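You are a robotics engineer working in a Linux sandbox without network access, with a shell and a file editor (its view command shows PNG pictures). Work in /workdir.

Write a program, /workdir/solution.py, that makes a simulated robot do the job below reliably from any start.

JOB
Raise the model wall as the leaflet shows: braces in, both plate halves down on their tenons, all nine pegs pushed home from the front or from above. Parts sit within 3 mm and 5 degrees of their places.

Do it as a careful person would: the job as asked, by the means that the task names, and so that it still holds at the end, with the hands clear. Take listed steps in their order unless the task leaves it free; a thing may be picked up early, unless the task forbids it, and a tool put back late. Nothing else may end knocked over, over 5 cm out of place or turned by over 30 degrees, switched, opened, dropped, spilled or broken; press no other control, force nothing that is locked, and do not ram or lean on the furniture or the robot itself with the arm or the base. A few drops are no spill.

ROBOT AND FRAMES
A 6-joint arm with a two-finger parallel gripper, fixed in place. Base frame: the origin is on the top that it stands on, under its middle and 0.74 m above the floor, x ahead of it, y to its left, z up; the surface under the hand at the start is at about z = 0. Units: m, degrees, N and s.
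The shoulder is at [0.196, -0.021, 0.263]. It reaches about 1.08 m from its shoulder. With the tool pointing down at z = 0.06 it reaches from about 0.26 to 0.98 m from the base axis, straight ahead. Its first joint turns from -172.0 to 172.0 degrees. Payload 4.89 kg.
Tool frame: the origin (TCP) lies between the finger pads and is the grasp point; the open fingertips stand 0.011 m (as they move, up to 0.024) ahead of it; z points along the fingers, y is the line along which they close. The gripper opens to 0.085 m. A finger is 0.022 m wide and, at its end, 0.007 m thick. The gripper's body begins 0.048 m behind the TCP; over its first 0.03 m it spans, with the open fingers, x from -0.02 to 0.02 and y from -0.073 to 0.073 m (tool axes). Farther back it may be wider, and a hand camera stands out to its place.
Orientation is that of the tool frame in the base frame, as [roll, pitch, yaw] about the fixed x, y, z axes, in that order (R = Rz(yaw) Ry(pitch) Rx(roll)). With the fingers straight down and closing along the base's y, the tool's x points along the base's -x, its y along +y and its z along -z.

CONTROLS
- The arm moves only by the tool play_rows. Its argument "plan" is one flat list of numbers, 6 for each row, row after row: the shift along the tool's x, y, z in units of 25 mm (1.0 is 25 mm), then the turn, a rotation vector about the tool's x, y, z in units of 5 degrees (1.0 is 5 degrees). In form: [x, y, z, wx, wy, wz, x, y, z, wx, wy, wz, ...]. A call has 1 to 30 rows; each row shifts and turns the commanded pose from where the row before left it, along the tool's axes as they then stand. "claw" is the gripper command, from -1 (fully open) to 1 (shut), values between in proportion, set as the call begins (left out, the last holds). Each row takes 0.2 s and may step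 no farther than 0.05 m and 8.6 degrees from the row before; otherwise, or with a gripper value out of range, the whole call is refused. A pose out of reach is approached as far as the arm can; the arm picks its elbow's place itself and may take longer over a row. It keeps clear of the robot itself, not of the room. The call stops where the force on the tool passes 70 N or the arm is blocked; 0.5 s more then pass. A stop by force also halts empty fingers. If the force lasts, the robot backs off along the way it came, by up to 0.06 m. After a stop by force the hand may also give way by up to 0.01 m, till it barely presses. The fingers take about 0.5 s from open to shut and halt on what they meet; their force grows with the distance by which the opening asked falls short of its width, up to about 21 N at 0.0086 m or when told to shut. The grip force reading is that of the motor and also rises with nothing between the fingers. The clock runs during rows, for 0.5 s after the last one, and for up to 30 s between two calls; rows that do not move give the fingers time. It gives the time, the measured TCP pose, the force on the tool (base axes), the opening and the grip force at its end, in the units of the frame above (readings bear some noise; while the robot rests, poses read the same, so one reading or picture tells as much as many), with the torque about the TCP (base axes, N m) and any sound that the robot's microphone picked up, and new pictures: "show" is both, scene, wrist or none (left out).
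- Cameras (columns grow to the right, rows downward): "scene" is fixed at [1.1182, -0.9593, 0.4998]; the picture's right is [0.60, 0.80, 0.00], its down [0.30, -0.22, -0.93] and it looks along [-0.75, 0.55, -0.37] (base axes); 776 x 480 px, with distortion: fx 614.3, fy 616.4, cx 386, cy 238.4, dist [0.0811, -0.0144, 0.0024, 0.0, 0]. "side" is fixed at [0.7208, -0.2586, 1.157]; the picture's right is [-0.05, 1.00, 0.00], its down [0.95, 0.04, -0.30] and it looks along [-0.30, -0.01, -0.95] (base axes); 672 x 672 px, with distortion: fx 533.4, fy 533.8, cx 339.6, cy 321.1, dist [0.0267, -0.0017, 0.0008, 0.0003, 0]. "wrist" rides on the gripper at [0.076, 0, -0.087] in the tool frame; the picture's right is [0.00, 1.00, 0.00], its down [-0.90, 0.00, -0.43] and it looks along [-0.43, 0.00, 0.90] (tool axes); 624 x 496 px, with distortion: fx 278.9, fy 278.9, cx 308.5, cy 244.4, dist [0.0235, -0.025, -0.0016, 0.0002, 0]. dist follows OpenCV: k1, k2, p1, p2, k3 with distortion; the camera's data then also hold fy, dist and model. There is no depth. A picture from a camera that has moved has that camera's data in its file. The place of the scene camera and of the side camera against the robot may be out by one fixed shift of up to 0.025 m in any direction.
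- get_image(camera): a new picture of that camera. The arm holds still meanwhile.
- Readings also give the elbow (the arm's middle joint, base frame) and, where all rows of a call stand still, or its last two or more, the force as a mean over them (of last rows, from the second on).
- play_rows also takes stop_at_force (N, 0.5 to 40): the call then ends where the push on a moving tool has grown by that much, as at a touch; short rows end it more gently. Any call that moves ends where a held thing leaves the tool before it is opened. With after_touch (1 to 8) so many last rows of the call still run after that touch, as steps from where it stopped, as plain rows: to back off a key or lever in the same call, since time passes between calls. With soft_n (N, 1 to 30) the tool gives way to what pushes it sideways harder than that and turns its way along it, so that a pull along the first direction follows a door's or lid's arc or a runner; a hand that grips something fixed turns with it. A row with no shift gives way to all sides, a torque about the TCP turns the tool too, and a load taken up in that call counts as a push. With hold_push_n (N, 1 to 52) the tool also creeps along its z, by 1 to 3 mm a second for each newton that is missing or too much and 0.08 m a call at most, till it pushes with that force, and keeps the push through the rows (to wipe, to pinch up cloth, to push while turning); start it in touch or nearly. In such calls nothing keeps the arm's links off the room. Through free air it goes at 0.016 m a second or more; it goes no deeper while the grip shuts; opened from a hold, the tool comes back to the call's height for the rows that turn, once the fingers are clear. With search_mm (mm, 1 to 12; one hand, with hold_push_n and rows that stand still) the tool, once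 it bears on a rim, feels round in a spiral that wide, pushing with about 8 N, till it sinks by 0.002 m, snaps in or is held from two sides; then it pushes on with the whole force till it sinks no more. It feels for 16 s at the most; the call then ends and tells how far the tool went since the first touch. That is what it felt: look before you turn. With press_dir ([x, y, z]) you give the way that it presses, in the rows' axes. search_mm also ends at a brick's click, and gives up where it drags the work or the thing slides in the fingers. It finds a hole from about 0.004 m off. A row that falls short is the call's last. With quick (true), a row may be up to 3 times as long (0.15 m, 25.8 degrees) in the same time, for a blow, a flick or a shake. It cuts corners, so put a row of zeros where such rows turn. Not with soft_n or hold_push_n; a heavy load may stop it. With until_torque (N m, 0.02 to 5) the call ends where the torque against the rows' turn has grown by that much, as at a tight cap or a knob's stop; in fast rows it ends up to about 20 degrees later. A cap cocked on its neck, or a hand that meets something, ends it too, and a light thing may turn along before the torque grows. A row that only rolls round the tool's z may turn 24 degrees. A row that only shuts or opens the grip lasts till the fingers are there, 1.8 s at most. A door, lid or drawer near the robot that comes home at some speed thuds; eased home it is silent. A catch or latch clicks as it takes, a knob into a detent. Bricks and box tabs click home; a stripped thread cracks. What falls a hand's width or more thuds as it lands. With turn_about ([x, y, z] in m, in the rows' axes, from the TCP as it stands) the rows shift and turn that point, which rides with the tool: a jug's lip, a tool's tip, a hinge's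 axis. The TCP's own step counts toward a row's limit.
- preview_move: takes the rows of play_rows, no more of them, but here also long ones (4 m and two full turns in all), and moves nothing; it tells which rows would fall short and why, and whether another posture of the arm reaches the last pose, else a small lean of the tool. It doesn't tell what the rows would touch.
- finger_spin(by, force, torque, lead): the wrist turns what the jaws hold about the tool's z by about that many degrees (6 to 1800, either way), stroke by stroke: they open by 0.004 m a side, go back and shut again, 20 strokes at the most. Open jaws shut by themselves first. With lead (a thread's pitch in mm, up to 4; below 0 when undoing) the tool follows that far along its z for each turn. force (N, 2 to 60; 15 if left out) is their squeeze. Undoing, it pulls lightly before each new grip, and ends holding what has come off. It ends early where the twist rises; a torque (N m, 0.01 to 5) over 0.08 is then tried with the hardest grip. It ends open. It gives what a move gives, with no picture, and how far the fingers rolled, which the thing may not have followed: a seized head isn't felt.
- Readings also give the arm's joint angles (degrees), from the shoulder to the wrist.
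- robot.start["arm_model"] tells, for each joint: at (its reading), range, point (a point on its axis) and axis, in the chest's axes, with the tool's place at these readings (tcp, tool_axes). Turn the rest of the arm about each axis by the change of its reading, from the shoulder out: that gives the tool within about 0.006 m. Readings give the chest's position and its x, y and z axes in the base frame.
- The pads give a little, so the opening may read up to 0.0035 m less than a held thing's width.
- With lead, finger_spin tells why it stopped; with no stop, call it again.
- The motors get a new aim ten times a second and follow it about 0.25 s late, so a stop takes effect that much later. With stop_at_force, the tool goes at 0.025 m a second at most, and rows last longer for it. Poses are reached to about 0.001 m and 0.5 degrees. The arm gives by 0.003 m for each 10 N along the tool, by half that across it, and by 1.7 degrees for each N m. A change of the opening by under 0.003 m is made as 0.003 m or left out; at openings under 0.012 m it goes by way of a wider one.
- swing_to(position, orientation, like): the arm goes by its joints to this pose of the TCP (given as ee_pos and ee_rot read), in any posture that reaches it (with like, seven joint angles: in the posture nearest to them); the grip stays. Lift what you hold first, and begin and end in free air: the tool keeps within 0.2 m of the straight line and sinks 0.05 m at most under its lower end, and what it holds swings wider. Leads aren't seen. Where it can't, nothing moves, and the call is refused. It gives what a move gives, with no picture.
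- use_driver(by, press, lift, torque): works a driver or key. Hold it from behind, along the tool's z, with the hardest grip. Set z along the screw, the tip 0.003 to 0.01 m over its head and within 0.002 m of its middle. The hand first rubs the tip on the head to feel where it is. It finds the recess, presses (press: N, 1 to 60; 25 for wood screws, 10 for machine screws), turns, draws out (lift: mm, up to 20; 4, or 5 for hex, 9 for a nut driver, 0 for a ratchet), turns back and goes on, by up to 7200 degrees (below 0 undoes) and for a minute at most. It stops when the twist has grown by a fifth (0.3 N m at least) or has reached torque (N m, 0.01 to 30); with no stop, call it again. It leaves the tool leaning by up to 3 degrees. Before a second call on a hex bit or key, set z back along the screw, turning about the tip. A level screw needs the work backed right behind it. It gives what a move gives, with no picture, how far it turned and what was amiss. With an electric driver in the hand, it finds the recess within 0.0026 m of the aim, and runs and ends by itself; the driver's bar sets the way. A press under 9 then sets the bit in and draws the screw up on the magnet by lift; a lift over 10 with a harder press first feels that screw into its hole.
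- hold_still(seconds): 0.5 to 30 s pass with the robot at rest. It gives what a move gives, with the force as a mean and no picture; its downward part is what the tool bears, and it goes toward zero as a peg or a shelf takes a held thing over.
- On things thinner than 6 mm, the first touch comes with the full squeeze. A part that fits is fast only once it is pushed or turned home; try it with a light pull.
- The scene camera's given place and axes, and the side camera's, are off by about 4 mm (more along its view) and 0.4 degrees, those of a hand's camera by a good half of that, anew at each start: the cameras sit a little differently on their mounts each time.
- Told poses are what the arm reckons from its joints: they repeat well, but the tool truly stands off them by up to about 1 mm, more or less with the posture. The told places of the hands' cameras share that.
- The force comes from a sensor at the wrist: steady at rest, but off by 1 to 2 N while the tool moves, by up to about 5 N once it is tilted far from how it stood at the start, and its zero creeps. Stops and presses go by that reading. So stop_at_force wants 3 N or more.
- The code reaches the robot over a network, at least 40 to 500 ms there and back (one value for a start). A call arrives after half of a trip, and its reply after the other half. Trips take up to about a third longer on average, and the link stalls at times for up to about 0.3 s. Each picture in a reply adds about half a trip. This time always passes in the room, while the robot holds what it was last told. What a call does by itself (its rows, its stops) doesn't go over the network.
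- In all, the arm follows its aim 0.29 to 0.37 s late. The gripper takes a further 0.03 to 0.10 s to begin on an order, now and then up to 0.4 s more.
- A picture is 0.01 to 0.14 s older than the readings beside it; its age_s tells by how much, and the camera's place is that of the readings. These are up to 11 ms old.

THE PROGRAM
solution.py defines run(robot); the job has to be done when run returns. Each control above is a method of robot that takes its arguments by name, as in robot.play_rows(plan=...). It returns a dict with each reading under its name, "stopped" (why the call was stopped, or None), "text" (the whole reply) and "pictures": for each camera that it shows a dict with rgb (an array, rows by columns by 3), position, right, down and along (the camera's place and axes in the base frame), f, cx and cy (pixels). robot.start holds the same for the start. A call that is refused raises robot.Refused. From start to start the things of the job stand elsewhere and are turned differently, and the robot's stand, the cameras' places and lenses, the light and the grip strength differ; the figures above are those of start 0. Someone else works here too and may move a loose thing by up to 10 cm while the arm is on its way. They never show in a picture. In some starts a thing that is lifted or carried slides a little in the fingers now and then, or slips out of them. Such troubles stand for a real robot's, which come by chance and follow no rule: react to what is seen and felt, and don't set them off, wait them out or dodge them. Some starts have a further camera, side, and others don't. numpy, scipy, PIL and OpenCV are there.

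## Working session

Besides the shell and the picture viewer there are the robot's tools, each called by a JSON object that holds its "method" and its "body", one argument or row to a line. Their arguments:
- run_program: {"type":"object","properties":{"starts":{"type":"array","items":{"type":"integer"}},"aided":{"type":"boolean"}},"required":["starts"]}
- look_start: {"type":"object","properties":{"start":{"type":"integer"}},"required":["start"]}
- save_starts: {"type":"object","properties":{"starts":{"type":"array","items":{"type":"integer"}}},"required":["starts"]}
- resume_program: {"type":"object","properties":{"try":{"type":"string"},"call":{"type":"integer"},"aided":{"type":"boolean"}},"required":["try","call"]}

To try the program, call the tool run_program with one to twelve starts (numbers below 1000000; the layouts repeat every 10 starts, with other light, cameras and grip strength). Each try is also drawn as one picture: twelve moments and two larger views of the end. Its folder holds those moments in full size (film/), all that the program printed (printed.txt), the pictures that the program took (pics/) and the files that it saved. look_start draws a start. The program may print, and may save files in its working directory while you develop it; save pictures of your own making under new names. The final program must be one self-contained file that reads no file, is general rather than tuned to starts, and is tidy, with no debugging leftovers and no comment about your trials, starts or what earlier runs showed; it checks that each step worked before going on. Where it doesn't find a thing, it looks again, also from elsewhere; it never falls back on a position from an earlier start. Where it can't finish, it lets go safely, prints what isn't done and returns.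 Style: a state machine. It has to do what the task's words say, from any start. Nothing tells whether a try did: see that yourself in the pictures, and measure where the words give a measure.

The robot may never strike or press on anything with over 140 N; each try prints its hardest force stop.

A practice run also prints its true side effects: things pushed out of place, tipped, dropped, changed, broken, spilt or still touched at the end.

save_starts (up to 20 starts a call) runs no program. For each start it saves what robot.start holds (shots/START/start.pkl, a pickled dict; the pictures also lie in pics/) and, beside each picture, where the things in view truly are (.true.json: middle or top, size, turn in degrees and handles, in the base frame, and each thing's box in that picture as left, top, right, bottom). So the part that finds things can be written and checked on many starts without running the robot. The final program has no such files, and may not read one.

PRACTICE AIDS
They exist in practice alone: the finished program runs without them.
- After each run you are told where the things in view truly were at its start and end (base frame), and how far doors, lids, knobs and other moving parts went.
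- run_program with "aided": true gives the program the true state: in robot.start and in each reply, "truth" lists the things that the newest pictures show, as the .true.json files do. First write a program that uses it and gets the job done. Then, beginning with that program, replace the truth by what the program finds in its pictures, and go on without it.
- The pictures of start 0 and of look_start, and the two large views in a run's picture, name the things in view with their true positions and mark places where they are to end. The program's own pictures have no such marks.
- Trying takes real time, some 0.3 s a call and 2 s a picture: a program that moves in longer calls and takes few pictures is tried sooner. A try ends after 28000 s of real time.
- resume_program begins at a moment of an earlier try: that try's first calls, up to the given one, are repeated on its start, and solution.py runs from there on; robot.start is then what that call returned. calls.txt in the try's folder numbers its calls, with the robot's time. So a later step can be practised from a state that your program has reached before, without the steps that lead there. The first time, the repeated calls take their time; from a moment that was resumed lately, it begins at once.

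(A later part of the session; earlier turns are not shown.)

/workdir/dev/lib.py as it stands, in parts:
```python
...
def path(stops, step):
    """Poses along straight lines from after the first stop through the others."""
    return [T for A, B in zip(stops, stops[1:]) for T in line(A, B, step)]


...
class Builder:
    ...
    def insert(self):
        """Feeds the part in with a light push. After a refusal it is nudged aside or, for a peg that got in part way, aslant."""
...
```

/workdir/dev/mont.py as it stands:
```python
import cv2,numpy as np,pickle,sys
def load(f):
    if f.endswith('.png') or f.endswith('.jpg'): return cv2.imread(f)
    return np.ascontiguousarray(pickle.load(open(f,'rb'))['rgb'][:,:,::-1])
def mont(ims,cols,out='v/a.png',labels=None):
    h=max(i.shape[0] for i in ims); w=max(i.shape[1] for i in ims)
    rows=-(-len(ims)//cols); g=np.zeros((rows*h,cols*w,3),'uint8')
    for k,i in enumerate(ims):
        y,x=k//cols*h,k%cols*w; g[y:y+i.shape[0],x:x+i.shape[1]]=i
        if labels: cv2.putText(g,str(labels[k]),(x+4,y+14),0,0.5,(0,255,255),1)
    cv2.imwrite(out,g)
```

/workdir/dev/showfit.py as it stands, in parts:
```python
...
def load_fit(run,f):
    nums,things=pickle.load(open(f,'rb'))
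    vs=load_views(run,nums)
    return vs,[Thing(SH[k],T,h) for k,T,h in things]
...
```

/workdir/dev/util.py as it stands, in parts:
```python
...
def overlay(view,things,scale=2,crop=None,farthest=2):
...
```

```bash
cd /workdir && cat src/90* dev/hooks.py dev/trace.py
```

```text
# ---------------------------------------------------------------- the job, as a state machine

HOVER = 0.06
FEED_FORCE = {POST: 9, BRACE: 6, LOWER: 9, UPPER: 9, PEG: 11}
PRESS_FORCES = (14, 28, 48)  # For the first, the second and each further press on a part.
SEATED = 1.8 * MM  # A part that lacks no more than this is home.
NUDGES = [(0, 0), (0, 0), (0, 1), (1, 0), (-1, 0), (0, -1), (1, 1), (-1, 1), (1, -1), (-1, -1), (0, 2), (2, 0), (-2, 0), (0, -2)]
MOST_FAILURES, MOST_SETBACKS, MOST_INSPECTIONS = 8, 40, 4


class Builder:
    """Each state is a method that does one step, checks it, and returns the next state."""

    def __init__(self, robot):
        self.bench = Bench(robot)
        self.arm, self.room = self.bench.arm, self.bench.room
        self.steps = leaflet()
        self.places = [place for step in self.steps for place in step]
        self.place, self.job, self.trouble = self.places[0], None, None
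        self.spot = None  # Where a part was last known to be.
        self.origin = None  # The pose in which the held part lay.
        self.views, self.way_out = [], []
        self.misses, self.presses, self.refusals = collections.Counter(), collections.Counter(), collections.Counter()
        self.setbacks = self.inspections = 0
        self.inspected = False

    def run(self):
        state = self.survey
        while state:
            state = self.step(state)

    def step(self, state):
        try:
            return state()
        except Exception as trouble:  # Whatever it is, the hand still has to let go safely.
            print(f"Setback in {state.__name__}: {trouble}")
            self.trouble, self.setbacks = trouble, self.setbacks + 1
            self.place.failures += not isinstance(trouble, Slipped)
            if state == self.finish:
                return self.report
            return self.recover if self.setbacks < MOST_SETBACKS else self.finish

    @property
    def planner(self):
        return Planner(self.room, self.bench.wall, self.misses)

    @property
    def way(self):
        return self.bench.sill.pose[:3, :3] @ self.place.way

    def lacking(self, T):
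        """How far a part at this pose is from being home, at its worst joint."""
        tips = apply(inverse(self.place.seat), self.place.tips)
        return ((apply(self.bench.seat(self.place), tips) - apply(T, tips)) @ self.way).max()

    def stations(self):
        return self.place.stations(self.bench.seat(self.place) @ inverse(self.room.held.pose), self.bench.sill.pose)

    # ---- the usual round

    def survey(self):
        self.bench.survey(0.58 - 0.05 * (self.setbacks % 3))
        return self.search

    def choose(self):
        """Picks the next place of the leaflet's first unfinished step, and the part for it."""
        step = next((step for step in self.steps if not all(place.home for place in step)), None)
        if step is None:
            return self.finish if self.inspected or self.inspections >= MOST_INSPECTIONS else self.inspect
        todo = sorted((place for place in step if not place.home and place.failures < MOST_FAILURES), key=lambda place: place.failures // 3)
        if not todo:
            return self.finish
        self.place = place = next((place for place in todo if place.part), todo[0])
        self.job, self.spot, self.inspected = None, None, False
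        if place.part and place.shape is not BRACE:
            return self.press
        self.job = self.planner.best(place, [place.part]) if place.part else self.plan([p for p in todo if not p.part])
        if not self.job:
            raise Trouble(f"no part for {place.name} can be taken")
        self.place = self.job.place
        return self.sight_tenons if place.shape in PLATES and self.job.berth is None else self.approach

    def plan(self, todo):
        planner, place = self.planner, todo[0]
        parts = self.bench.loose(place.shape)
        strays = [part for part in parts if part not in self.bench.stocked]
        jobs = [planner.first(todo, parts)] if place.shape is POST else []
        if place.shape is PEG and place.way[1] and strays:
            jobs = [planner.best(other, strays) for other in todo]
        job = min(filter(None, jobs), key=lambda job: job.cost + job.place.draw.any() + job.place.failures, default=None)
        return job or planner.best(place, parts) or next(filter(None, (planner.restaging(place, part) for part in strays)), None)

    def sight_tenons(self):
        """Measures from above the tenons that the plate will hide."""
        bench, place = self.bench, self.place
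        views = bench.wall_views(*[(place.tips.mean(0), 0.2, slant - EZ, -EY) for slant in (0.4 * EY, -0.1 * EY)])
        bench.fit_wall(views, place)
        bench.fit_hosts(views, place)
        for host in place.hosts:
            bench.remember(host.part)
        return self.approach

    def approach(self):
        """Goes over the part and looks whether it still lies there."""
        bench, part, grip = self.bench, self.job.part, self.job.grip
        self.spot = part.centre
        self.arm.grip(self.job.opening)
        views = [bench.travel(part.pose @ grip.taking @ shift(z=-HOVER))]
        whole = bench.loose(BLOCK)[0] if part in bench.stocked else part
        gone = whole if not bench.still_there(whole, views) else part if whole is not part and bench.standing(part, views) < 0.4 else None
        if gone:
            self.job = None
            if part is self.place.part:
                raise Amiss(f"{self.place.name} isn't where it was left")
            bench.forget(gone)
            raise Trouble("the part has been moved")
        return self.grasp

    def grasp(self):
        arm, job, part = self.arm, self.job, self.job.part
        goal = part.pose @ job.grip.taking
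        stopped = arm.play(line(arm.aim, goal, 5 * MM), rest=1, stop_at_force=6)
        short = (inverse(arm.tool) @ goal)[:3, 3]
        if stopped and short[2] > 2 * MM:
            raise Trouble("the fingers met something")
        arm.grip(0)
        if abs(arm.opening - job.grip.width) > 3.5 * MM:
            raise Trouble("the fingers didn't close on the part")
        self.origin = part.pose @ inverse(job.symmetry)
        part.pose, part.held, self.room.held = shift(short[0], 0, short[2]) @ inverse(job.symmetry @ job.grip.pose), True, part
        self.bench.stocked = [peg for peg in self.bench.stocked if peg is not part]
        if part is not self.place.part:
            return self.lift
        self.place.part, self.origin, self.views = None, None, []
        self.place.failures += 1
        del self.bench.built[part]
        return self.back_out

    def lift(self):
        arm = self.arm
        self.way_out = [moved(arm.aim, HOVER * EZ)]
        if arm.play(line(arm.aim, self.way_out[0], 5 * MM), rest=1, stop_at_force=25):
            raise Trouble("the part doesn't come free")
        self.bench.fit_load(arm.picture())
        return self.carry if self.job.berth is None else self.set_down

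    def carry(self):
        """Brings the part to where its joint is in sight."""
        tool = self.bench.wall @ self.place.seat @ inverse(self.room.held.pose)
        self.way_out = []
        self.views = [self.bench.travel(self.place.stations(tool, self.bench.wall)[0])]
        self.bench.fit_load(self.views[0])
        self.bench.fit_joint(self.views, self.place)
        self.refusals.clear()
        return self.present

    def present(self):
        """Goes on towards the joint's mouth and measures again."""
        stops = [self.arm.aim] + self.stations()
        if self.room.clearance(stops[-1], self.arm.opening, self.room.held) < 0:
            raise Trouble("the part can't be set as it is held")
        self.way_out = stops[::-1]
        self.views.append(self.arm.look(path(stops, 6 * MM)))
        self.bench.fit_load(self.views[-1])
        self.bench.fit_joint(self.views, self.place)
        return self.insert

    def insert(self):
        """Feeds the part in with a light push. After a refusal it is nudged aside or, for a peg that got in part way, aslant."""
        arm, place, part, wall = self.arm, self.place, self.room.held, self.bench.sill.pose
        across = np.delete(np.eye(3), np.abs(place.way).argmax(), 0) @ wall[:3, :3].T
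        aside, aslant = (np.array(NUDGES[self.refusals[inside]]) @ across for inside in (False, True))
        seat = moved(self.bench.seat(place), 1.2 * MM * aside + 0.7 * MM * wall[:3, 0] * (place.shape is UPPER))
        lean = np.cross(self.way, 3.5 * wall[:3, :3] @ place.draw + 2.5 * aslant)
        mouth = place.mouth(seat @ inverse(part.pose), wall)

        def course(ahead):
            """The slant is given up once the peg's tip is through the tenon."""
            share = np.clip((34 * MM - ahead) / (10 * MM), 0, 1)
            return about(seat[:3, 3], lean, share * min(np.linalg.norm(lean), 5.5)) @ moved(mouth, ahead * self.way)

        self.way_out = [mouth] + self.stations()[::-1]
        arm.settle(course(0), apply(part.pose @ inverse(place.seat), place.tips), self.way)
        drift = arm.aim @ inverse(course(0))
        arm.feed(self.way, self.lacking(part.at(arm.tool)) + 6 * MM, FEED_FORCE[place.shape], lambda ahead: drift @ course(ahead))
        self.bench.fit_load(arm.picture())
        lacking = self.lacking(part.at(arm.tool))
        if lacking < (8 * MM + 1.5 * MM * self.refusals[True] if place.shape is PEG else 3 * MM):
            return self.release
        self.refusals[place.shape is PEG and lacking < 30 * MM] += 1
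        if max(self.refusals.values()) == len(NUDGES):
            raise Trouble(f"{place.name} doesn't go in")
        return self.back_out

    def back_out(self):
        """Draws the part out of its joint, for another go."""
        arm = self.arm
        out = moved(arm.aim, -(self.place.travel + self.place.CLEAR - self.lacking(self.room.held.at(arm.aim))) * self.way)
        self.views[1:] = [arm.look(path([arm.aim, out, self.stations()[-1]], 4 * MM))]
        self.bench.fit_load(self.views[-1])
        self.bench.fit_joint(self.views, self.place)
        return self.insert

    def release(self):
        arm, part = self.arm, self.room.held
        beyond = 0 if part.shape is PEG else max(-self.lacking(part.at(arm.tool)), 0)
        arm.play([moved(arm.tool, -beyond * self.way)], rest=1)
        self.enter(part)
        self.views = [self.withdraw(part)]
        return self.check

    def enter(self, part):
        """Counts the held part to the wall."""
        place = self.place
        part.pose, part.held, self.room.held = part.at(self.arm.tool), False, None
        place.part, self.bench.built[part] = part, place.seat
        if place.shape is PEG:
            spun = axes(place.seat[:3, 2], self.bench.sill.pose[:3, :3].T @ part.pose[:3, 0])
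            self.bench.built[part] = pose(place.seat[:3, 3], spun)

    def withdraw(self, part=None):
        """Opens as wide as there is room for, backs off and takes a picture."""
        arm = self.arm
        others = [thing for thing in self.room.things if thing is not part]
        roomy = [room for room in JAW_ROOMS if self.room.hand_gap(arm.tool, arm.opening + room, others) > 1 * MM]
        arm.grip(arm.opening + max(roomy, default=min(JAW_ROOMS)))
        return arm.look(line(arm.aim, arm.aim @ shift(z=-0.05), 0.01))

    def gauge(self, views, guesses):
        """Measures how deep the place's part sits, starting from what it may lack; false if it doesn't show."""
        place, part, bench = self.place, self.place.part, self.bench
        bench.fit_joint(views, place)
        fits = []
        for lacking in guesses:
            part.pose = moved(bench.seat(place) @ inverse(place.seat) @ bench.built[part], -lacking * self.way)
            fits.append((bench.fit_seated(place, views, 2.5), part.pose))
        support, part.pose = max(fits, key=lambda fit: fit[0])
        place.home = support > 0.5 and self.lacking(part.pose) < SEATED
        if place.home and place.shape is BRACE:
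            bench.remember(part)
        return support > 0.5

    def check(self):
        """Sees whether the part just set is there, and home."""
        place = self.place
        views = self.bench.place_views(place) if place.shape in PLATES else self.views
        if not self.gauge(views, [max(self.lacking(place.part.pose), 0)]):
            raise Amiss(f"{place.name} doesn't show where it belongs")
        self.misses.clear()
        self.spot = None
        return self.choose

    def press(self):
        """Pushes a part home with the shut fingertips, harder each time."""
        arm, place, part = self.arm, self.place, self.place.part
        lacking = max(self.lacking(part.pose), 0)
        top = {PEG: (0, 0, PEG_HEAD), POST: (0, 0, POST_HEIGHT + 21)}.get(place.shape) or (BALANCE[place.shape], 0, PLATE_HEIGHT)
        square = pose(apply(part.pose, np.array(top) * MM), axes(self.way, self.bench.sill.pose[:3, 0]))
        tools = [square @ turn(EZ, roll) @ turn(EY, lean) @ shift(z=-fingertip(0)) for lean in (0, 15, -15) for roll in range(0, 360, 30)]
        costs = [self.planner.difficulty([moved(tool, lacking * self.way), moved(tool, -0.04 * self.way)], 0, part)
                 + apart(tool, arm.tool)[1] / 200 + 40 * (1 - tool[:3, 2] @ self.way) for tool in tools]
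        if min(costs) == np.inf:
            raise Trouble(f"{place.name} can't be reached")
        tool, force = tools[np.argmin(costs)], PRESS_FORCES[min(self.presses[place], len(PRESS_FORCES) - 1)]
        place.failures += self.presses[place] >= len(PRESS_FORCES)
        self.presses[place] += 1
        arm.grip(0)
        self.bench.travel(moved(tool, -0.01 * self.way))
        arm.feed(self.way, 0.01 + lacking + 0.02, force)
        part.pose = moved(part.pose, np.clip((arm.tool[:3, 3] - tool[:3, 3]) @ self.way, 0, lacking) * self.way)
        self.views = [arm.look(line(arm.aim, moved(tool, -0.03 * self.way), 0.006))]
        return self.check

    def inspect(self):
        """Looks from the side at each part that no later part locks in, and forgets those that are gone."""
        self.inspections += all(place.home for place in self.places)
        for place in self.places[::-1]:
            if place.part and not any(place in other.hosts and other.part for other in self.places):
                self.place = place
                if not any(self.shows(aside) for aside in (0, 0.5, -0.5)):
                    self.spot = apply(self.bench.wall @ place.seat, place.shape.centre)
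                    self.bench.forget(place.part)
                    place.part, place.home = None, False
        self.inspected = True
        return self.search

    def shows(self, aside):
        try:
            return self.gauge(self.bench.place_views(self.place, aside), np.arange(0, 0.75 * self.place.travel, 8 * MM))
        except Amiss:
            return False

    # ---- when something has gone wrong

    def recover(self):
        """Gets the hand clear, then goes on with whatever is in doubt."""
        arm, part = self.arm, self.room.held
        if self.bench.wall is None:
            return self.survey
        if self.job:
            self.misses[self.job.grip] += 0.4 if isinstance(self.trouble, Slipped) else 2
        if part and not isinstance(self.trouble, Slipped) and arm.opening > self.job.grip.width / 2:
            way_out, self.way_out = self.way_out, []
            arm.play(path([arm.aim] + way_out, 5 * MM), rest=1, stop_at_force=20)
            self.job.berth = None
            return self.set_down
        doubtful = isinstance(self.trouble, Amiss)
        if part:
            self.spot = apply(arm.tool, part.centre)
            if np.linalg.norm(self.spot - apply(self.bench.wall @ self.place.seat, part.shape.centre)) < self.place.travel + 10 * MM:
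                self.enter(part)
                doubtful = True
            else:
                self.bench.forget(part)
        if self.room.clearance(arm.tool, arm.opening) < 0.01:
            self.withdraw()
        return self.inspect if doubtful else self.search

    def set_down(self):
        """Lays the held part on the bench, to be found and taken anew."""
        arm, part = self.arm, self.room.held
        self.way_out = []
        berths = itertools.chain([self.job.berth, self.origin], self.planner.berths(part))
        goals = (moved(berth @ inverse(part.pose), HOVER * EZ) for berth in berths if berth is not None)
        route = next(filter(None, map(self.bench.route, itertools.islice(goals, 12))), None)
        if route is None:
            raise Trouble("there is nowhere to lay the part")
        arm.move(route)
        arm.feed(-EZ, HOVER, 4)
        self.spot = apply(arm.tool, part.centre)
        self.bench.forget(part)
        self.withdraw()
        return self.inspect if isinstance(self.trouble, Amiss) else self.search

    def search(self):
        self.trouble = None
        self.bench.search(self.spot, thorough=not self.bench.loose(self.place.shape) and self.place.failures > 0)
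        self.spot = None
        return self.choose

    # ---- the end

    def finish(self):
        """Lets go of anything held and takes the hand clear."""
        if self.room.held:
            self.set_down()
        if self.bench.wall is not None:
            self.bench.wall_views(((0, -0.05, 0.1), 0.42, -EZ, -EY))
        return self.report

    def report(self):
        undone = [place.name for place in self.places if not place.home]
        print("Not done: " + ", ".join(undone) if undone else "The wall is raised and pegged.")
        return None


def run(robot):
    Builder(robot).run()

# ---- dev hooks
import pickle, time
np.set_printoptions(precision=2, suppress=True, linewidth=200)
LOG = []
_View_init = View.__init__
def _vi(self, picture, camera, tool, opening):
    _View_init(self, picture, camera, tool, opening)
    self.number = len(LOG); LOG.append(1)
    pickle.dump(dict(picture=picture, tool=tool, mount=camera.mount, opening=opening), open('view%03d.pkl' % self.number, 'wb'))
View.__init__ = _vi
def six(T):
    return np.concatenate([T[:3, 3] / MM, rotvec(T) / DEG])
import io
CALLS = [0]
VERBOSE = True
class Counting:
    def __init__(s, r): s.r = r; s.start = r.start; s.Refused = r.Refused
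    def __getattr__(s, n):
        f = getattr(s.r, n)
        def g(**k):
            CALLS[0] += 1
            r = f(**k)
            if isinstance(r, dict) and (r.get('stopped') or 'out of reach' in r.get('text', '')) and VERBOSE: print('   !', CALLS[0], r['text'][:400].replace('\n', ' | '))
            if n == 'preview_move' and r.get('would fall short') and VERBOSE: print('   ? preview', CALLS[0], r['text'][:300].replace('\n', ' | '))
            return r
        return g
def _registry():
    return [SILL, BLOCK, LOWER, UPPER, POST, BRACE, PEG, STAND, LEAFLET] + [g for s in (POST, BRACE, PEG, LOWER, UPPER) for g in GRIPS[s] + TURNING_GRIPS.get(s, [])]
def checkpoint(obj):
    reg = {id(o): k for k, o in enumerate(_registry())}
    G = globals()
    class P(pickle.Pickler):
        def persistent_id(s, o):
            if isinstance(o, Counting): return 'robot'
            if isinstance(o, type) and G.get(o.__name__) is o and o.__module__ == Thing.__module__: return 'cls:' + o.__name__
            return reg.get(id(o))
    P(open('state%04d.pkl' % CALLS[0], 'wb')).dump(obj)
def restore(path, robot):
    reg = _registry()
    G = globals()
    class U(pickle.Unpickler):
        def persistent_load(s, k): return robot if k == 'robot' else G[k[4:]] if isinstance(k, str) else reg[k]
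    CALLS[0] = int(path[-8:-4])
    return U(open(path, 'rb')).load()
def save_fit(name, views, things):
    reg = _registry()
    pickle.dump(([v.number for v in views], [(reg.index(t.shape), t.pose, t.held) for t in things]), open('fit%03d_%s.pkl' % (views[-1].number, name), 'wb'))
def gx(g): return '%s s%.2f n%d' % ((g.x / np.repeat([MM, DEG], 3)).round(1), g.support, g.samples)

# ---- dev trace of the Builder: goes to trace.txt; only setbacks are printed
import builtins, traceback
RESUME = None
_TRACE = []
def print(*a, **k):
    if not _TRACE: _TRACE.append(open('trace.txt', 'w'))
    builtins.print(*a, **k, file=_TRACE[0]); _TRACE[0].flush()
    if str(a[0]).startswith(('Setback', 'Not done', 'The wall', '##')): builtins.print(*a, **k)
NAMES = {SILL: 'sill', BLOCK: 'block', LOWER: 'lower', UPPER: 'upper', POST: 'post', BRACE: 'brace', PEG: 'peg'}
def r1(x): return np.round(x, 1) + 0.0
BUILDER = []
def inwall(T):
    b = BUILDER[0].bench
    T = inverse(b.wall if b.wall is not None else b.sill.pose if b.sill else np.eye(4)) @ T
    return np.round(np.concatenate([T[:3, 3] / MM, Rotation.from_matrix(T[:3, :3]).as_euler('xyz', degrees=True)])).astype(int)
_fit = Bench.fit
def _tfit(self, things, views, frame, spread, *a, **k):
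    g = _fit(self, things, views, frame, spread, *a, **k)
    what = 'wall' if things[0].shape is SILL else NAMES[things[0].shape] + (' held' if things[0].held else '')
    rel = ''
    if len(things) == 1 and things[0] in self.built and what != 'wall':
        rel = str(r1(six(inverse(self.sill.pose @ pose(self.built[things[0]][:3, 3])) @ things[0].pose @ pose(rotation=self.built[things[0]][:3, :3].T))))
    print('    fit', what, 'v%s' % [v.number for v in views], gx(g), rel)
    save_fit('x', views, self.room.things)
    return g
Bench.fit = _tfit
_find = Finder.find
def _tfind(self, shape, *a, **k):
    fit, log = self.fit, {}
    def logged(*a, **k):
        s, t = fit(*a, **k); log[t] = s; return s, t
    self.fit = logged; t0 = time.time()
    r = _find(self, shape, *a, **k); del self.fit
    print('    find', NAMES[shape], 'v%s' % [v.number for v in self.views], ['%s s%.2f' % (inwall(t.pose), log[t]) for t in r], 'others', r1(100 * np.array(sorted((s for t, s in log.items() if t not in r), reverse=True)[:4])), '%.0fs' % (time.time() - t0))
    save_fit('f', self.views, self.known + r)
    return r
Finder.find = _tfind
_feed = Arm.feed
def _tfeed(self, way, distance, force, *a, **k):
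    R = BUILDER[0].bench.wall[:3, :3]; p0, f0 = self.tool[:3, 3], self.force; rows = []
    play = self.play
    def logged(*a, **k):
        s = play(*a, **k); rows.append(((self.tool[:3, 3] - p0) @ way / MM, R.T @ (self.force - f0), s)); return s
    self.play = logged
    try: r = _feed(self, way, distance, force, *a, **k)
    finally:
        del self.play
        last = np.zeros(3); out = []
        for n, (d, f, s) in enumerate(rows):
            if np.linalg.norm(f - last) > 1.5 or s or n == len(rows) - 1: out.append('%.1f:%d,%d,%d%s' % (d, *np.round(f), ' ' + s if s else '')); last = f
        print('    feed %.1f |' % (distance / MM), ' '.join(out))
    return r
Arm.feed = _tfeed
_lacking = Builder.lacking
def _tlack(self, T):
    r = _lacking(self, T); self.last_lack = r; return r
Builder.lacking = _tlack
_step = Builder.step
def _tstep(self, state):
    if state.__name__ in ('choose', 'search'): checkpoint(self)
    t0 = time.time(); self.last_lack = None; before = self.setbacks; t = self.arm.reply['t']; p0 = self.arm.tool
    print('%s [%s] call %d t %.0f' % (state.__name__, self.place.name if self.place else '', CALLS[0], t))
    r = _step(self, state)
    if self.setbacks > before:
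        e = self.trouble
        if not isinstance(e, Trouble): print('## ' + ''.join(traceback.format_exception(e))[-600:])
        print('##   [%s] call %d, %.0f s and %.0f mm into the state, tool %s' % (self.place.name, CALLS[0], self.arm.reply['t'] - t, apart(p0, self.arm.tool)[0] / MM, inwall(self.arm.tool)[:3]))
        self.trouble = type(e)(str(e)) if isinstance(e, Trouble) else Trouble(str(e))
    if self.last_lack is not None: print('    lacking %.1f' % (self.last_lack / MM))
    if state.__name__ == 'choose' and self.job: print('    job', self.job.place.name, inwall(self.job.part.pose), 'cost %.1f' % self.job.cost, 'berth %s' % inwall(self.job.berth) if self.job.berth is not None else '', '%.0fs' % (time.time() - t0))
    if state.__name__ == 'grasp': print('    width %.1f' % (self.arm.opening / MM))
    return r
Builder.step = _tstep
def run(robot):
    t0 = time.time()
    robot = Counting(robot)
    b = restore(RESUME, robot) if RESUME else Builder(robot)
    BUILDER[:] = [b]
    state = b.choose if RESUME else b.survey
    while state: state = b.step(state)
    checkpoint(b)
    print('## %d calls, %.0f s real' % (CALLS[0], time.time() - t0))
```

```bash
cd /workdir && grep -n "plate" runs/028_start30/trace.txt | head -60; awk '/sight_tenons \[the lower/,/choose \[peg 1/' runs/028_start30/trace.txt | cut -c1-220 | head -150
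```

```text
210:    job the lower plate half [-370   65    0    0    0   94] cost 0.0  0s
211:sight_tenons [the lower plate half] call 239 t 467
217:approach [the lower plate half] call 243 t 474
219:grasp [the lower plate half] call 246 t 481
221:lift [the lower plate half] call 248 t 487
225:carry [the lower plate half] call 250 t 490
228:present [the lower plate half] call 252 t 497
231:insert [the lower plate half] call 253 t 502
237:release [the lower plate half] call 273 t 526
239:check [the lower plate half] call 276 t 532
243:choose [the lower plate half] call 278 t 538
244:    job the upper plate half [-533 -145    0    0    0   75] cost 0.3  0s
245:sight_tenons [the upper plate half] call 278 t 538
250:approach [the upper plate half] call 282 t 544
252:grasp [the upper plate half] call 285 t 554
254:lift [the upper plate half] call 287 t 560
256:carry [the upper plate half] call 289 t 563
259:present [the upper plate half] call 291 t 570
264:insert [the upper plate half] call 292 t 575
270:back_out [the upper plate half] call 309 t 596
276:insert [the upper plate half] call 310 t 599
282:back_out [the upper plate half] call 319 t 610
288:insert [the upper plate half] call 320 t 612
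294:back_out [the upper plate half] call 329 t 623
300:insert [the upper plate half] call 330 t 626
306:##   [the upper plate half] call 341, 13 s and 4 mm into the state, tool [119   1 250]
308:recover [the upper plate half] call 341 t 639
309:set_down [the upper plate half] call 342 t 645
311:search [the upper plate half] call 370 t 687
314:choose [the upper plate half] call 376 t 698
315:    job the upper plate half [-535 -159    0    0    0   76] cost 0.3  0s
316:sight_tenons [the upper plate half] call 376 t 698
321:approach [the upper plate half] call 380 t 710
323:grasp [the upper plate half] call 383 t 720
325:lift [the upper plate half] call 385 t 726
329:carry [the upper plate half] call 387 t 730
334:present [the upper plate half] call 390 t 740
339:insert [the upper plate half] call 391 t 746
343:back_out [the upper plate half] call 404 t 761
347:insert [the upper plate half] call 405 t 764
353:release [the upper plate half] call 426 t 790
355:check [the upper plate half] call 429 t 796
359:choose [the upper plate half] call 431 t 802
sight_tenons [the lower plate half] call 239 t 467
    fit wall v[56, 57] [ 0.3  0.5  0.2 -0.1  0.1  0. ] s0.78 n3091 
    fit post v[56, 57] [ 0.4  0.1 -0.4  0.1 -0.2  0. ] s0.84 n690 [ 0.4  0.  -0.4  0.1 -0.2  0. ]
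    fit brace v[56, 57] [-0.1  0.6 -0.   0.1  0.3 -0. ] s0.76 n509 [ 0.   0.5 -0.2  0.1  0.3  0. ]
    fit brace v[56, 57] [-0.7  0.6  0.7  0.4 -0.1 -0.1] s0.82 n523 [-0.7  0.5  0.6  0.4 -0.1 -0.1]
    fit post v[56, 57] [ 0.  -0.  -0.  -0.  -0.   0.3] s0.84 n699 [0.  0.  0.  0.  0.  0.3]
approach [the lower plate half] call 243 t 474
    fit lower v[58] [0.6 0.9 0.6 0.  0.1 0. ] s0.94 n328 
grasp [the lower plate half] call 246 t 481
    width 44.0
lift [the lower plate half] call 248 t 487
    fit lower held v[59] [-0.1  0.2  0.   0.1 -0.3  0. ] s0.67 n200 
    fit lower held v[59] [ 0.1  0.5  0.7 -0.2  0.4 -0.2] s0.68 n207 
    fit lower held v[59] [-0.1  0.2  0.   0.1 -0.2  0. ] s0.66 n201 
carry [the lower plate half] call 250 t 490
    fit lower held v[60] [ 0.2  0.   0.3 -0.   0.4 -0. ] s0.78 n203 
    fit wall v[60] [ 0.1  0.7  0.4 -0.1  0.  -0.1] s0.81 n804 
present [the lower plate half] call 252 t 497
    fit lower held v[61] [ 0.  -0.   0.   0.1  0.   0. ] s0.78 n203 
    fit wall v[60, 61] [ 0.1  0.7  0.4 -0.1  0.  -0.1] s0.81 n804 
insert [the lower plate half] call 253 t 502
    feed 30.9 | 24.8:0,0,3 24.9:1,0,8 24.9:3,0,16
    fit lower held v[62] [-0.   0.  -0.  -0.1  0.1 -0. ] s0.75 n204 
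    fit lower held v[62] [-0.   0.  -0.  -0.1  0.1 -0. ] s0.75 n204 
    fit lower held v[62] [-0.   0.  -0.  -0.1  0.1 -0. ] s0.75 n204 
    lacking 0.4
release [the lower plate half] call 273 t 526
    lacking 0.4
check [the lower plate half] call 276 t 532
    fit wall v[64] [ 0.3  0.3  0.3 -0.2  0.1 -0.1] s0.93 n853 
    fit lower v[64] [ 0.3  0.6 -0.8  0.3 -0.1  0.2] s0.90 n645 [ 0.1  0.3 -0.2  0.3 -0.1  0.2]
    lacking -0.2
choose [the lower plate half] call 278 t 538
    job the upper plate half [-533 -145    0    0    0   75] cost 0.3  0s
sight_tenons [the upper plate half] call 278 t 538
    fit wall v[65, 66] [ 0.2  0.1 -0.1 -0.   0.1  0. ] s0.79 n2577 
    fit brace v[65, 66] [ 0.   0.7 -0.2  0.7 -0.1 -0. ] s0.79 n489 [ 0.   0.3 -0.1  0.7 -0.1  0. ]
    fit brace v[65, 66] [-0.2 -1.1  0.7  0.4 -0.2 -0.3] s0.84 n507 [-0.3 -1.1  0.5  0.4 -0.2 -0.3]
    fit post v[65, 66] [ 0.1 -0.1 -0.  -0.1 -0.   0.7] s0.83 n653 [ 0.1  0.   0.  -0.1  0.   0.7]
approach [the upper plate half] call 282 t 544
    fit upper v[67] [ 1.5  0.2 -0.9  0.1 -0.   0.1] s0.98 n340 
grasp [the upper plate half] call 285 t 554
    width 44.0
lift [the upper plate half] call 287 t 560
    fit upper held v[68] [-0.   0.5 -0.2  0.1  0.5 -0.1] s0.80 n136 
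carry [the upper plate half] call 289 t 563
    fit upper held v[69] [ 0.  -0.1 -0.2 -0.  -0.8  0.3] s0.79 n134 
    fit wall v[69] [-0.   0.5 -0.2 -0.2 -0.  -0.1] s0.84 n746 
present [the upper plate half] call 291 t 570
    fit upper held v[70] [0.  0.1 0.1 0.  2.  0.4] s0.71 n137 
    fit upper held v[70] [0.1 0.1 0.  0.  1.9 0.4] s0.68 n139 
    fit upper held v[70] [-0.   0.1  0.1  0.   1.9  0.4] s0.69 n141 
    fit wall v[69, 70] [-0.   0.5 -0.2 -0.1 -0.  -0.1] s0.85 n745 
insert [the upper plate half] call 292 t 575
    feed 32.8 | 2.5:3,1,0 5.3:4,1,0 12.2:5,4,7 12.5:7,4,13
    fit upper held v[71] [ 0.  -0.  -0.   0.   4.5  0.1] s0.51 n165 
    fit upper held v[71] [ 6.7  0.  -0.7  0.1  4.6  0.1] s0.58 n168 
    fit upper held v[71] [ 5.4  0.  -0.6  0.   4.5  0.1] s0.58 n167 
    lacking 22.8
back_out [the upper plate half] call 309 t 596
    fit upper held v[72] [-0.9 -0.   0.1  0.  -0.2  0. ] s0.61 n165 
    fit upper held v[72] [-0.9 -0.   0.1  0.  -0.2  0. ] s0.60 n165 
    fit upper held v[72] [-0.9 -0.   0.1  0.  -0.2  0. ] s0.60 n165 
    fit wall v[69, 72] [-0.   0.5 -0.2 -0.1 -0.  -0.1] s0.84 n728 
    lacking 18.6
insert [the upper plate half] call 310 t 599
    feed 33.7 | 4.1:1,1,4 4.3:2,0,11
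    fit upper held v[73] [ 2.9 -0.1 -0.2  0.  -1.  -0.2] s0.56 n162 
    fit upper held v[73] [ 3.1 -0.1 -0.2 -0.  -1.  -0.2] s0.57 n162 
    fit upper held v[73] [ 3.1 -0.1 -0.2 -0.  -1.  -0.2] s0.57 n162 
    lacking 23.8
back_out [the upper plate half] call 319 t 610
    fit upper held v[74] [ 0.2 -0.  -0.   0.  -0.  -0. ] s0.57 n162 
    fit upper held v[74] [ 0.2 -0.  -0.   0.  -0.  -0. ] s0.57 n162 
    fit upper held v[74] [ 0.2 -0.  -0.   0.  -0.  -0. ] s0.57 n162 
    fit wall v[69, 74] [-0.   0.5 -0.2 -0.1 -0.  -0.1] s0.84 n731 
    lacking 20.3
insert [the upper plate half] call 320 t 612
    feed 33.3 | 3.8:2,0,5 4.3:3,0,10
    fit upper held v[75] [ 2.6  0.  -0.2  0.  -0.9 -0.1] s0.58 n161 
    fit upper held v[75] [ 2.8 -0.  -0.3  0.  -0.9 -0.1] s0.58 n159 
    fit upper held v[75] [ 2.9 -0.  -0.3  0.  -0.9 -0.1] s0.57 n159 
    lacking 23.7
back_out [the upper plate half] call 329 t 623
    fit upper held v[76] [ 0.2 -0.  -0.   0.  -0.  -0. ] s0.57 n159 
    fit upper held v[76] [ 0.2 -0.  -0.   0.1 -0.  -0. ] s0.57 n159 
    fit upper held v[76] [ 0.2 -0.  -0.   0.1 -0.  -0. ] s0.57 n159 
    fit wall v[69, 76] [-0.   0.5 -0.2 -0.1 -0.  -0.1] s0.85 n730 
    lacking 20.3
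insert [the upper plate half] call 330 t 626
    feed 33.2 | 3.9:2,0,5 4.3:3,1,10
    fit upper held v[77] [ 2.2  0.  -0.1 -0.  -0.9 -0.1] s0.54 n155 
    fit upper held v[77] [ 2.4  0.  -0.2 -0.  -0.9 -0.1] s0.55 n155 
    fit upper held v[77] [ 2.4  0.  -0.2 -0.  -0.9 -0.1] s0.55 n155 
Setback in insert: the part doesn't sit in the fingers as it should
##   [the upper plate half] call 341, 13 s and 4 mm into the state, tool [119   1 250]
    lacking 27.2
recover [the upper plate half] call 341 t 639
set_down [the upper plate half] call 342 t 645
    feed 60.0 | 56.0:0,-1,4 56.0:2,-1,9
search [the upper plate half] call 370 t 687
    find upper v[79] ['[-535 -160    0    0    0   76] s0.76'] others [54.9 53.7 51.2 50.9] 4s
    find upper v[80, 81] ['[-535 -159    0    0    0   76] s0.76'] others [52.5 51.9 50.4 50.4] 4s
choose [the upper plate half] call 376 t 698
    job the upper plate half [-535 -159    0    0    0   76] cost 0.3  0s
sight_tenons [the upper plate half] call 376 t 698
    fit wall v[82, 83] [-0.3  0.4  0.   0.1 -0.   0. ] s0.77 n2554 
    fit brace v[82, 83] [ 0.2 -0.3 -0.1  0.1  0.4  0.9] s0.76 n492 [ 0.4  0.5 -0.5  0.1  0.4  0.9]
    fit brace v[82, 83] [-0.1  0.2 -0.4 -0.   0.  -0.7] s0.84 n509 [-0.1  0.8 -0.4  0.   0.  -0.7]
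    fit post v[82, 83] [-0.  -0.  -0.4  0.   0.  -0.1] s0.86 n644 [ 0.   0.  -0.4  0.   0.  -0.1]
approach [the upper plate half] call 380 t 710
    fit upper v[84] [-1.2 -0.1 -0.1  0.1  0.2  0. ] s0.92 n288 
grasp [the upper plate half] call 383 t 720
    width 44.0
lift [the upper plate half] call 385 t 726
    fit upper held v[85] [ 0.2  0.2  0.3 -0.1  0.  -0. ] s0.56 n147 
    fit upper held v[85] [ 0.1  0.2 -0.1  0.1  0.4  0.1] s0.66 n146 
    fit upper held v[85] [ 0.3  0.1  0.6 -0.1  0.2  0. ] s0.58 n149 
carry [the upper plate half] call 387 t 730
    fit upper held v[86] [ 0.6 -0.   0.  -0.   0.   0. ] s0.67 n147 
    fit upper held v[86] [ 0.  0.  0. -0.  0.  0.] s0.67 n146 
    fit upper held v[86] [ 0.6 -0.   0.  -0.   0.   0. ] s0.67 n147 
    fit wall v[86] [-0.2  0.8 -0.2 -0.2  0.   0.1] s0.87 n636 
present [the upper plate half] call 390 t 740
    fit upper held v[87] [-0.1 -0.2  0.3 -0.  -4.1  0.4] s0.72 n128 
    fit upper held v[87] [ 0.5 -0.2  0.3  0.1 -4.1  0.4] s0.73 n128 
    fit upper held v[87] [-0.  -0.2  0.3  0.2 -4.1  0.4] s0.71 n128 
    fit wall v[86, 87] [-0.2  0.8 -0.3 -0.2  0.   0.1] s0.85 n661 
insert [the upper plate half] call 391 t 746
    feed 33.3 | 9.8:-1,0,2 13.6:0,0,6 13.7:-1,0,10
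    fit upper held v[88] [ 0.3  0.   0.2  0.  -4.  -0.2] s0.75 n118 
    lacking 21.1
back_out [the upper plate half] call 404 t 761
    fit upper held v[89] [ 0.6  0.  -0.   0.  -0.1 -0. ] s0.79 n118 
    fit wall v[86, 89] [-0.2  0.8 -0.2 -0.2  0.   0.1] s0.84 n675 
    lacking 17.0
insert [the upper plate half] call 405 t 764
    feed 33.9 | 27.2:0,0,3 27.2:1,1,8 27.2:3,2,16
    fit upper held v[90] [ 0.   0.   0.1  0.1  0.1 -0. ] s0.74 n118 
    fit upper held v[90] [-0.   0.   0.1  0.   0.1 -0. ] s0.75 n118 
    fit upper held v[90] [ 0.   0.   0.1  0.   0.1 -0. ] s0.75 n118 
    lacking 0.5
release [the upper plate half] call 426 t 790
    lacking 0.5
check [the upper plate half] call 429 t 796
    fit wall v[92] [ 0.1  0.3 -0.1 -0.1  0.  -0.1] s0.93 n996 
    fit upper v[92] [ 0.3  0.1 -0.7  0.3  0.   0.1] s0.97 n576 [ 0.6  1.7 -0.2  0.3  0.  -0.3]
    lacking -0.2
choose [the upper plate half] call 431 t 802
    job peg 1 [470  -7  50   0   0  94] cost 1.4  2s
```

```bash
cd /workdir && cat dev/util.py dev/showfit.py dev/ed.py; tail -40 runs/028_start34/trace.txt | cut -c1-220
```

```text
import sys,time,pickle,json,glob,os; sys.path.insert(0,'/workdir/dev')
from lib import *
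from mont import mont
np.set_printoptions(precision=3,suppress=True,linewidth=200)
def from_truth(t):
    c=np.array(t['centre'],float); y=t['yaw']; n=t['name']
    if n=='model post': return Thing(POST,pose(c)@turn(EZ,y)@turn(EY,90)@shift(0,0,-.0695))
    if n=='knee brace': return Thing(BRACE,pose(c)@turn(EZ,y)@shift(0,.005,0))
    if n.startswith('lower'): return Thing(LOWER,pose((c[0],c[1],0))@turn(EZ,y)@shift(.0985,0,0))
    if n.startswith('upper'): return Thing(UPPER,pose((c[0],c[1],0))@turn(EZ,y)@shift(-.1085,0,0))
    return Thing(PEG,pose((c[0],c[1],.05))@turn(EZ,y))
def overlay(view,things,scale=2,crop=None,farthest=2):
    im=np.ascontiguousarray(view.image[:,:,::-1].astype(np.uint8))
    x0,y0,x1,y1=crop or (0,0,im.shape[1],im.shape[0])
    im=cv2.resize(im[y0:y1,x0:x1],None,fx=scale,fy=scale,interpolation=cv2.INTER_CUBIC)
    for t in things:
        e=Edges(t,view,things,farthest)
        if e.count:
            for p in view.project(apply(t.at(view.tool),e.point)):
                q=((p-(x0,y0)+0.5)*scale-0.5)
                cv2.circle(im,(int(round(q[0]*8)),int(round(q[1]*8))),5,(255,0,255) if t.held else (0,255,0),-1,cv2.LINE_AA,3)
    return im
def load_views(run,numbers=None,calibrated=True):
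    files=sorted(glob.glob(f'/workdir/runs/{run}/view*.pkl'))
    if numbers is not None: files=[f'/workdir/runs/{run}/view{k:03d}.pkl' for k in numbers]
    ds=[pickle.load(open(f,'rb')) for f in files]
    cam=HandCamera(ds[-1]['mount'])
    return [View(d['picture'],cam,d['tool'] if 'tool' in d else camera_pose(d['picture'])@inverse(d['told']),d['opening']) for d in ds]
def six(T): return np.concatenate([T[:3,3]/MM,rotvec(T)/DEG])
def rpy(T): return np.concatenate([T[:3,3]/MM,Rotation.from_matrix(T[:3,:3]).as_euler('xyz',degrees=True)])
SH=[SILL, BLOCK, LOWER, UPPER, POST, BRACE, PEG]
def why(room,tool,opening,ignore=(),load=None):
    K=room.kinematics; q=K.solve(tool)
    if q is None: return 'no ik'
    others=[t for t in room.things+room.fixtures if not t.held and t not in ignore]; m=np.vstack(room.links(q))[6:]
    names={SILL:'sill',BLOCK:'block',LOWER:'lower',UPPER:'upper',POST:'post',BRACE:'brace',PEG:'peg',STAND:'stand',LEAFLET:'leaflet'}
    r=[(room.gap(m[:,:3],[o],m[:,3])+.005,'arm-'+names[o.shape]) for o in others]+[(room.hand_gap(tool,opening,[o]),'hand-'+names[o.shape]) for o in others]
    if load: r+=[(room.load_gap(tool,load,[o]),'load-'+names[o.shape]) for o in others]
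    r+=[(room.own_room(room.links(q),apply(tool,gripper_shape(opening)[0][::6])),'self')]
    r.sort(); return np.round(q/DEG).astype(int).tolist(),round(room.clearance(tool,opening,load,ignore)*1e3,1),[(round(a*1e3,1),b) for a,b in r[:2]]
import lib as _lib
def load_state(path):
    G=vars(_lib); reg=[SILL, BLOCK, LOWER, UPPER, POST, BRACE, PEG, STAND, LEAFLET] + [g for s in (POST, BRACE, PEG, LOWER, UPPER) for g in GRIPS[s] + TURNING_GRIPS.get(s, [])]
    class U(pickle.Unpickler):
        def persistent_load(s,k): return None if k=='robot' else G[k[4:]] if isinstance(k,str) else reg[k]
    return U(open(path,'rb')).load()
def residuals(thing,view,things,farthest=.35,least=4):
    e=Edges(thing,view,things,farthest)
    if not e.count: return
    pts,grad,miss,clear=e.match(3)
    T=thing.at(view.tool); g=grad@T[:3,:3]
    key=[tuple(np.round(np.concatenate([p-t*(p@t),t])*[1e3,1e3,1e3,1,1,1],1)) for p,t in zip(e.point,[thing.shape.tangent[np.flatnonzero((thing.shape.point==p).all(1))[0]] for p in e.point])]
    for k in sorted(set(key)):
        m=np.array([x==k for x in key])&(clear>.2)
        if m.sum()>=least:
            gm=g[m].mean(0); d=np.median(miss[m])
            print('  at',np.round(e.point[m].mean(0)*1e3,1),'t',np.array(k[3:]),'n',m.sum(),'rim' if e.rim[m][0] else 'crease' if e.crease[m][0] else 'sil','px %.2f sd %.2f'%(d,miss[m].std()),'mm',np.round(gm/(gm@gm)*d*1e3,2))
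from util import *
def load_fit(run,f):
    nums,things=pickle.load(open(f,'rb'))
    vs=load_views(run,nums)
    return vs,[Thing(SH[k],T,h) for k,T,h in things]
if __name__=='__main__':
    run=sys.argv[1]; ims=[]
    for pat in sys.argv[2:]:
        for f in sorted(glob.glob(f'/workdir/runs/{run}/fit{pat}*.pkl')):
            vs,things=load_fit(run,f)
            ims+=[overlay(v,things,1.3,farthest=.4) for v in vs]
    while len(ims)%2: ims.append(ims[0]*0)
    cv2.imwrite('/workdir/v/a.png',np.vstack([np.hstack(ims[i:i+2]) for i in range(0,len(ims),2)]))
def sub(f,a,b,n=1):
    f='/workdir/src/'+f if '/' not in f else f
    s=open(f).read(); assert a in s,(f,a); open(f,'w').write(s.replace(a,b,n))
def between(f,a,b,new):
    f='/workdir/src/'+f if '/' not in f else f
    s=open(f).read(); i=s.index(a); j=s.index(b,i) if b else len(s); open(f,'w').write(s[:i]+new+s[j:])
recover [brace 3] call 223 t 402
search [brace 3] call 223 t 402
choose [brace 3] call 223 t 402
Setback in choose: no part for brace 3 can be taken
##   [brace 3] call 223, 0 s and 0 mm into the state, tool [ 48 -69 160]
recover [brace 3] call 223 t 402
search [brace 3] call 223 t 402
choose [brace 3] call 223 t 402
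    job brace 4 [ 25 -88   8   0   0  -2] cost 1.2  0s
approach [brace 4] call 223 t 402
    fit brace v[52] [ 0.2  0.1  1.7 -0.   0.1  0.2] s0.87 n251 
grasp [brace 4] call 227 t 413
    width 21.2
lift [brace 4] call 229 t 419
    fit brace held v[53] [ 0.2  0.3  0.2 -0.6  0.2 -0.1] s0.92 n190 
carry [brace 4] call 231 t 422
    fit brace held v[54] [ 0.1  0.   0.1 -0.2 -0.3  0.2] s0.84 n190 
    fit wall v[54] [ 0.   0.1  0.4  0.1 -0.1  0.1] s0.63 n698 
    fit post v[54] [-0.1 -0.2  0.  -0.1 -0.  -0.1] s0.89 n225 [-0.1 -0.2  0.  -0.1  0.  -0.1]
present [brace 4] call 233 t 428
    fit brace held v[55] [-0.   0.1  0.   0.1 -0.  -0.1] s0.91 n187 
    fit wall v[54, 55] [ 0.1  0.1  0.5  0.  -0.1  0. ] s0.60 n1141 
    fit post v[54, 55] [-0.2 -0.3  0.   0.  -0.1  0.1] s0.89 n381 [-0.2 -0.3  0.   0.  -0.1  0.1]
insert [brace 4] call 234 t 431
    feed 28.3 | 25.2:-5,0,4 25.9:-10,0,5
    fit brace held v[56] [ 0.1 -0.   0.2  0.2  0.5  0.5] s0.88 n136 
    lacking -2.9
release [brace 4] call 251 t 449
    lacking -2.9
check [brace 4] call 254 t 455
    fit wall v[57] [-0.1  0.2  0.5  0.1 -0.1  0.1] s0.62 n731 
    fit post v[57] [ 0.   0.2  0.   0.1 -0.   0.4] s0.83 n263 [0.  0.1 0.  0.1 0.  0.4]
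    fit brace v[57] [-0.3  0.2  0.1 -0.7 -1.1  0.4] s0.94 n192 [-1.   0.2 -0.8 -0.7 -1.1  0.4]
    lacking 0.3
choose [brace 4] call 254 t 455
    job brace 4 [184   0 158 -89 -44 180] cost 1.2  0s
finish [brace 4] call 254 t 455
report [brace 4] call 256 t 459
Not done: brace 3, the lower plate half, the upper plate half, peg 1, peg 2, peg 3, peg 4, peg 5, peg 6, peg 7, peg 8, peg 9
## 256 calls, 360 s real
```

```bash
cd /workdir && export OMP_NUM_THREADS=1 OPENBLAS_NUM_THREADS=1 && python3 - <<'E'
import sys; sys.path.insert(0,'dev')
from util import *
from showfit import load_fit
ims=[]
for n in (85,86,87,88,69,70):
    vs,things=load_fit('028_start30','runs/028_start30/fit%03d_x.pkl'%n)
    ims.append(overlay(vs[-1],things,1.1,farthest=.4))
cv2.imwrite('v/a.png',np.vstack([np.hstack(ims[i:i+2]) for i in range(0,6,2)]))
E
```

```text
(no output)
```

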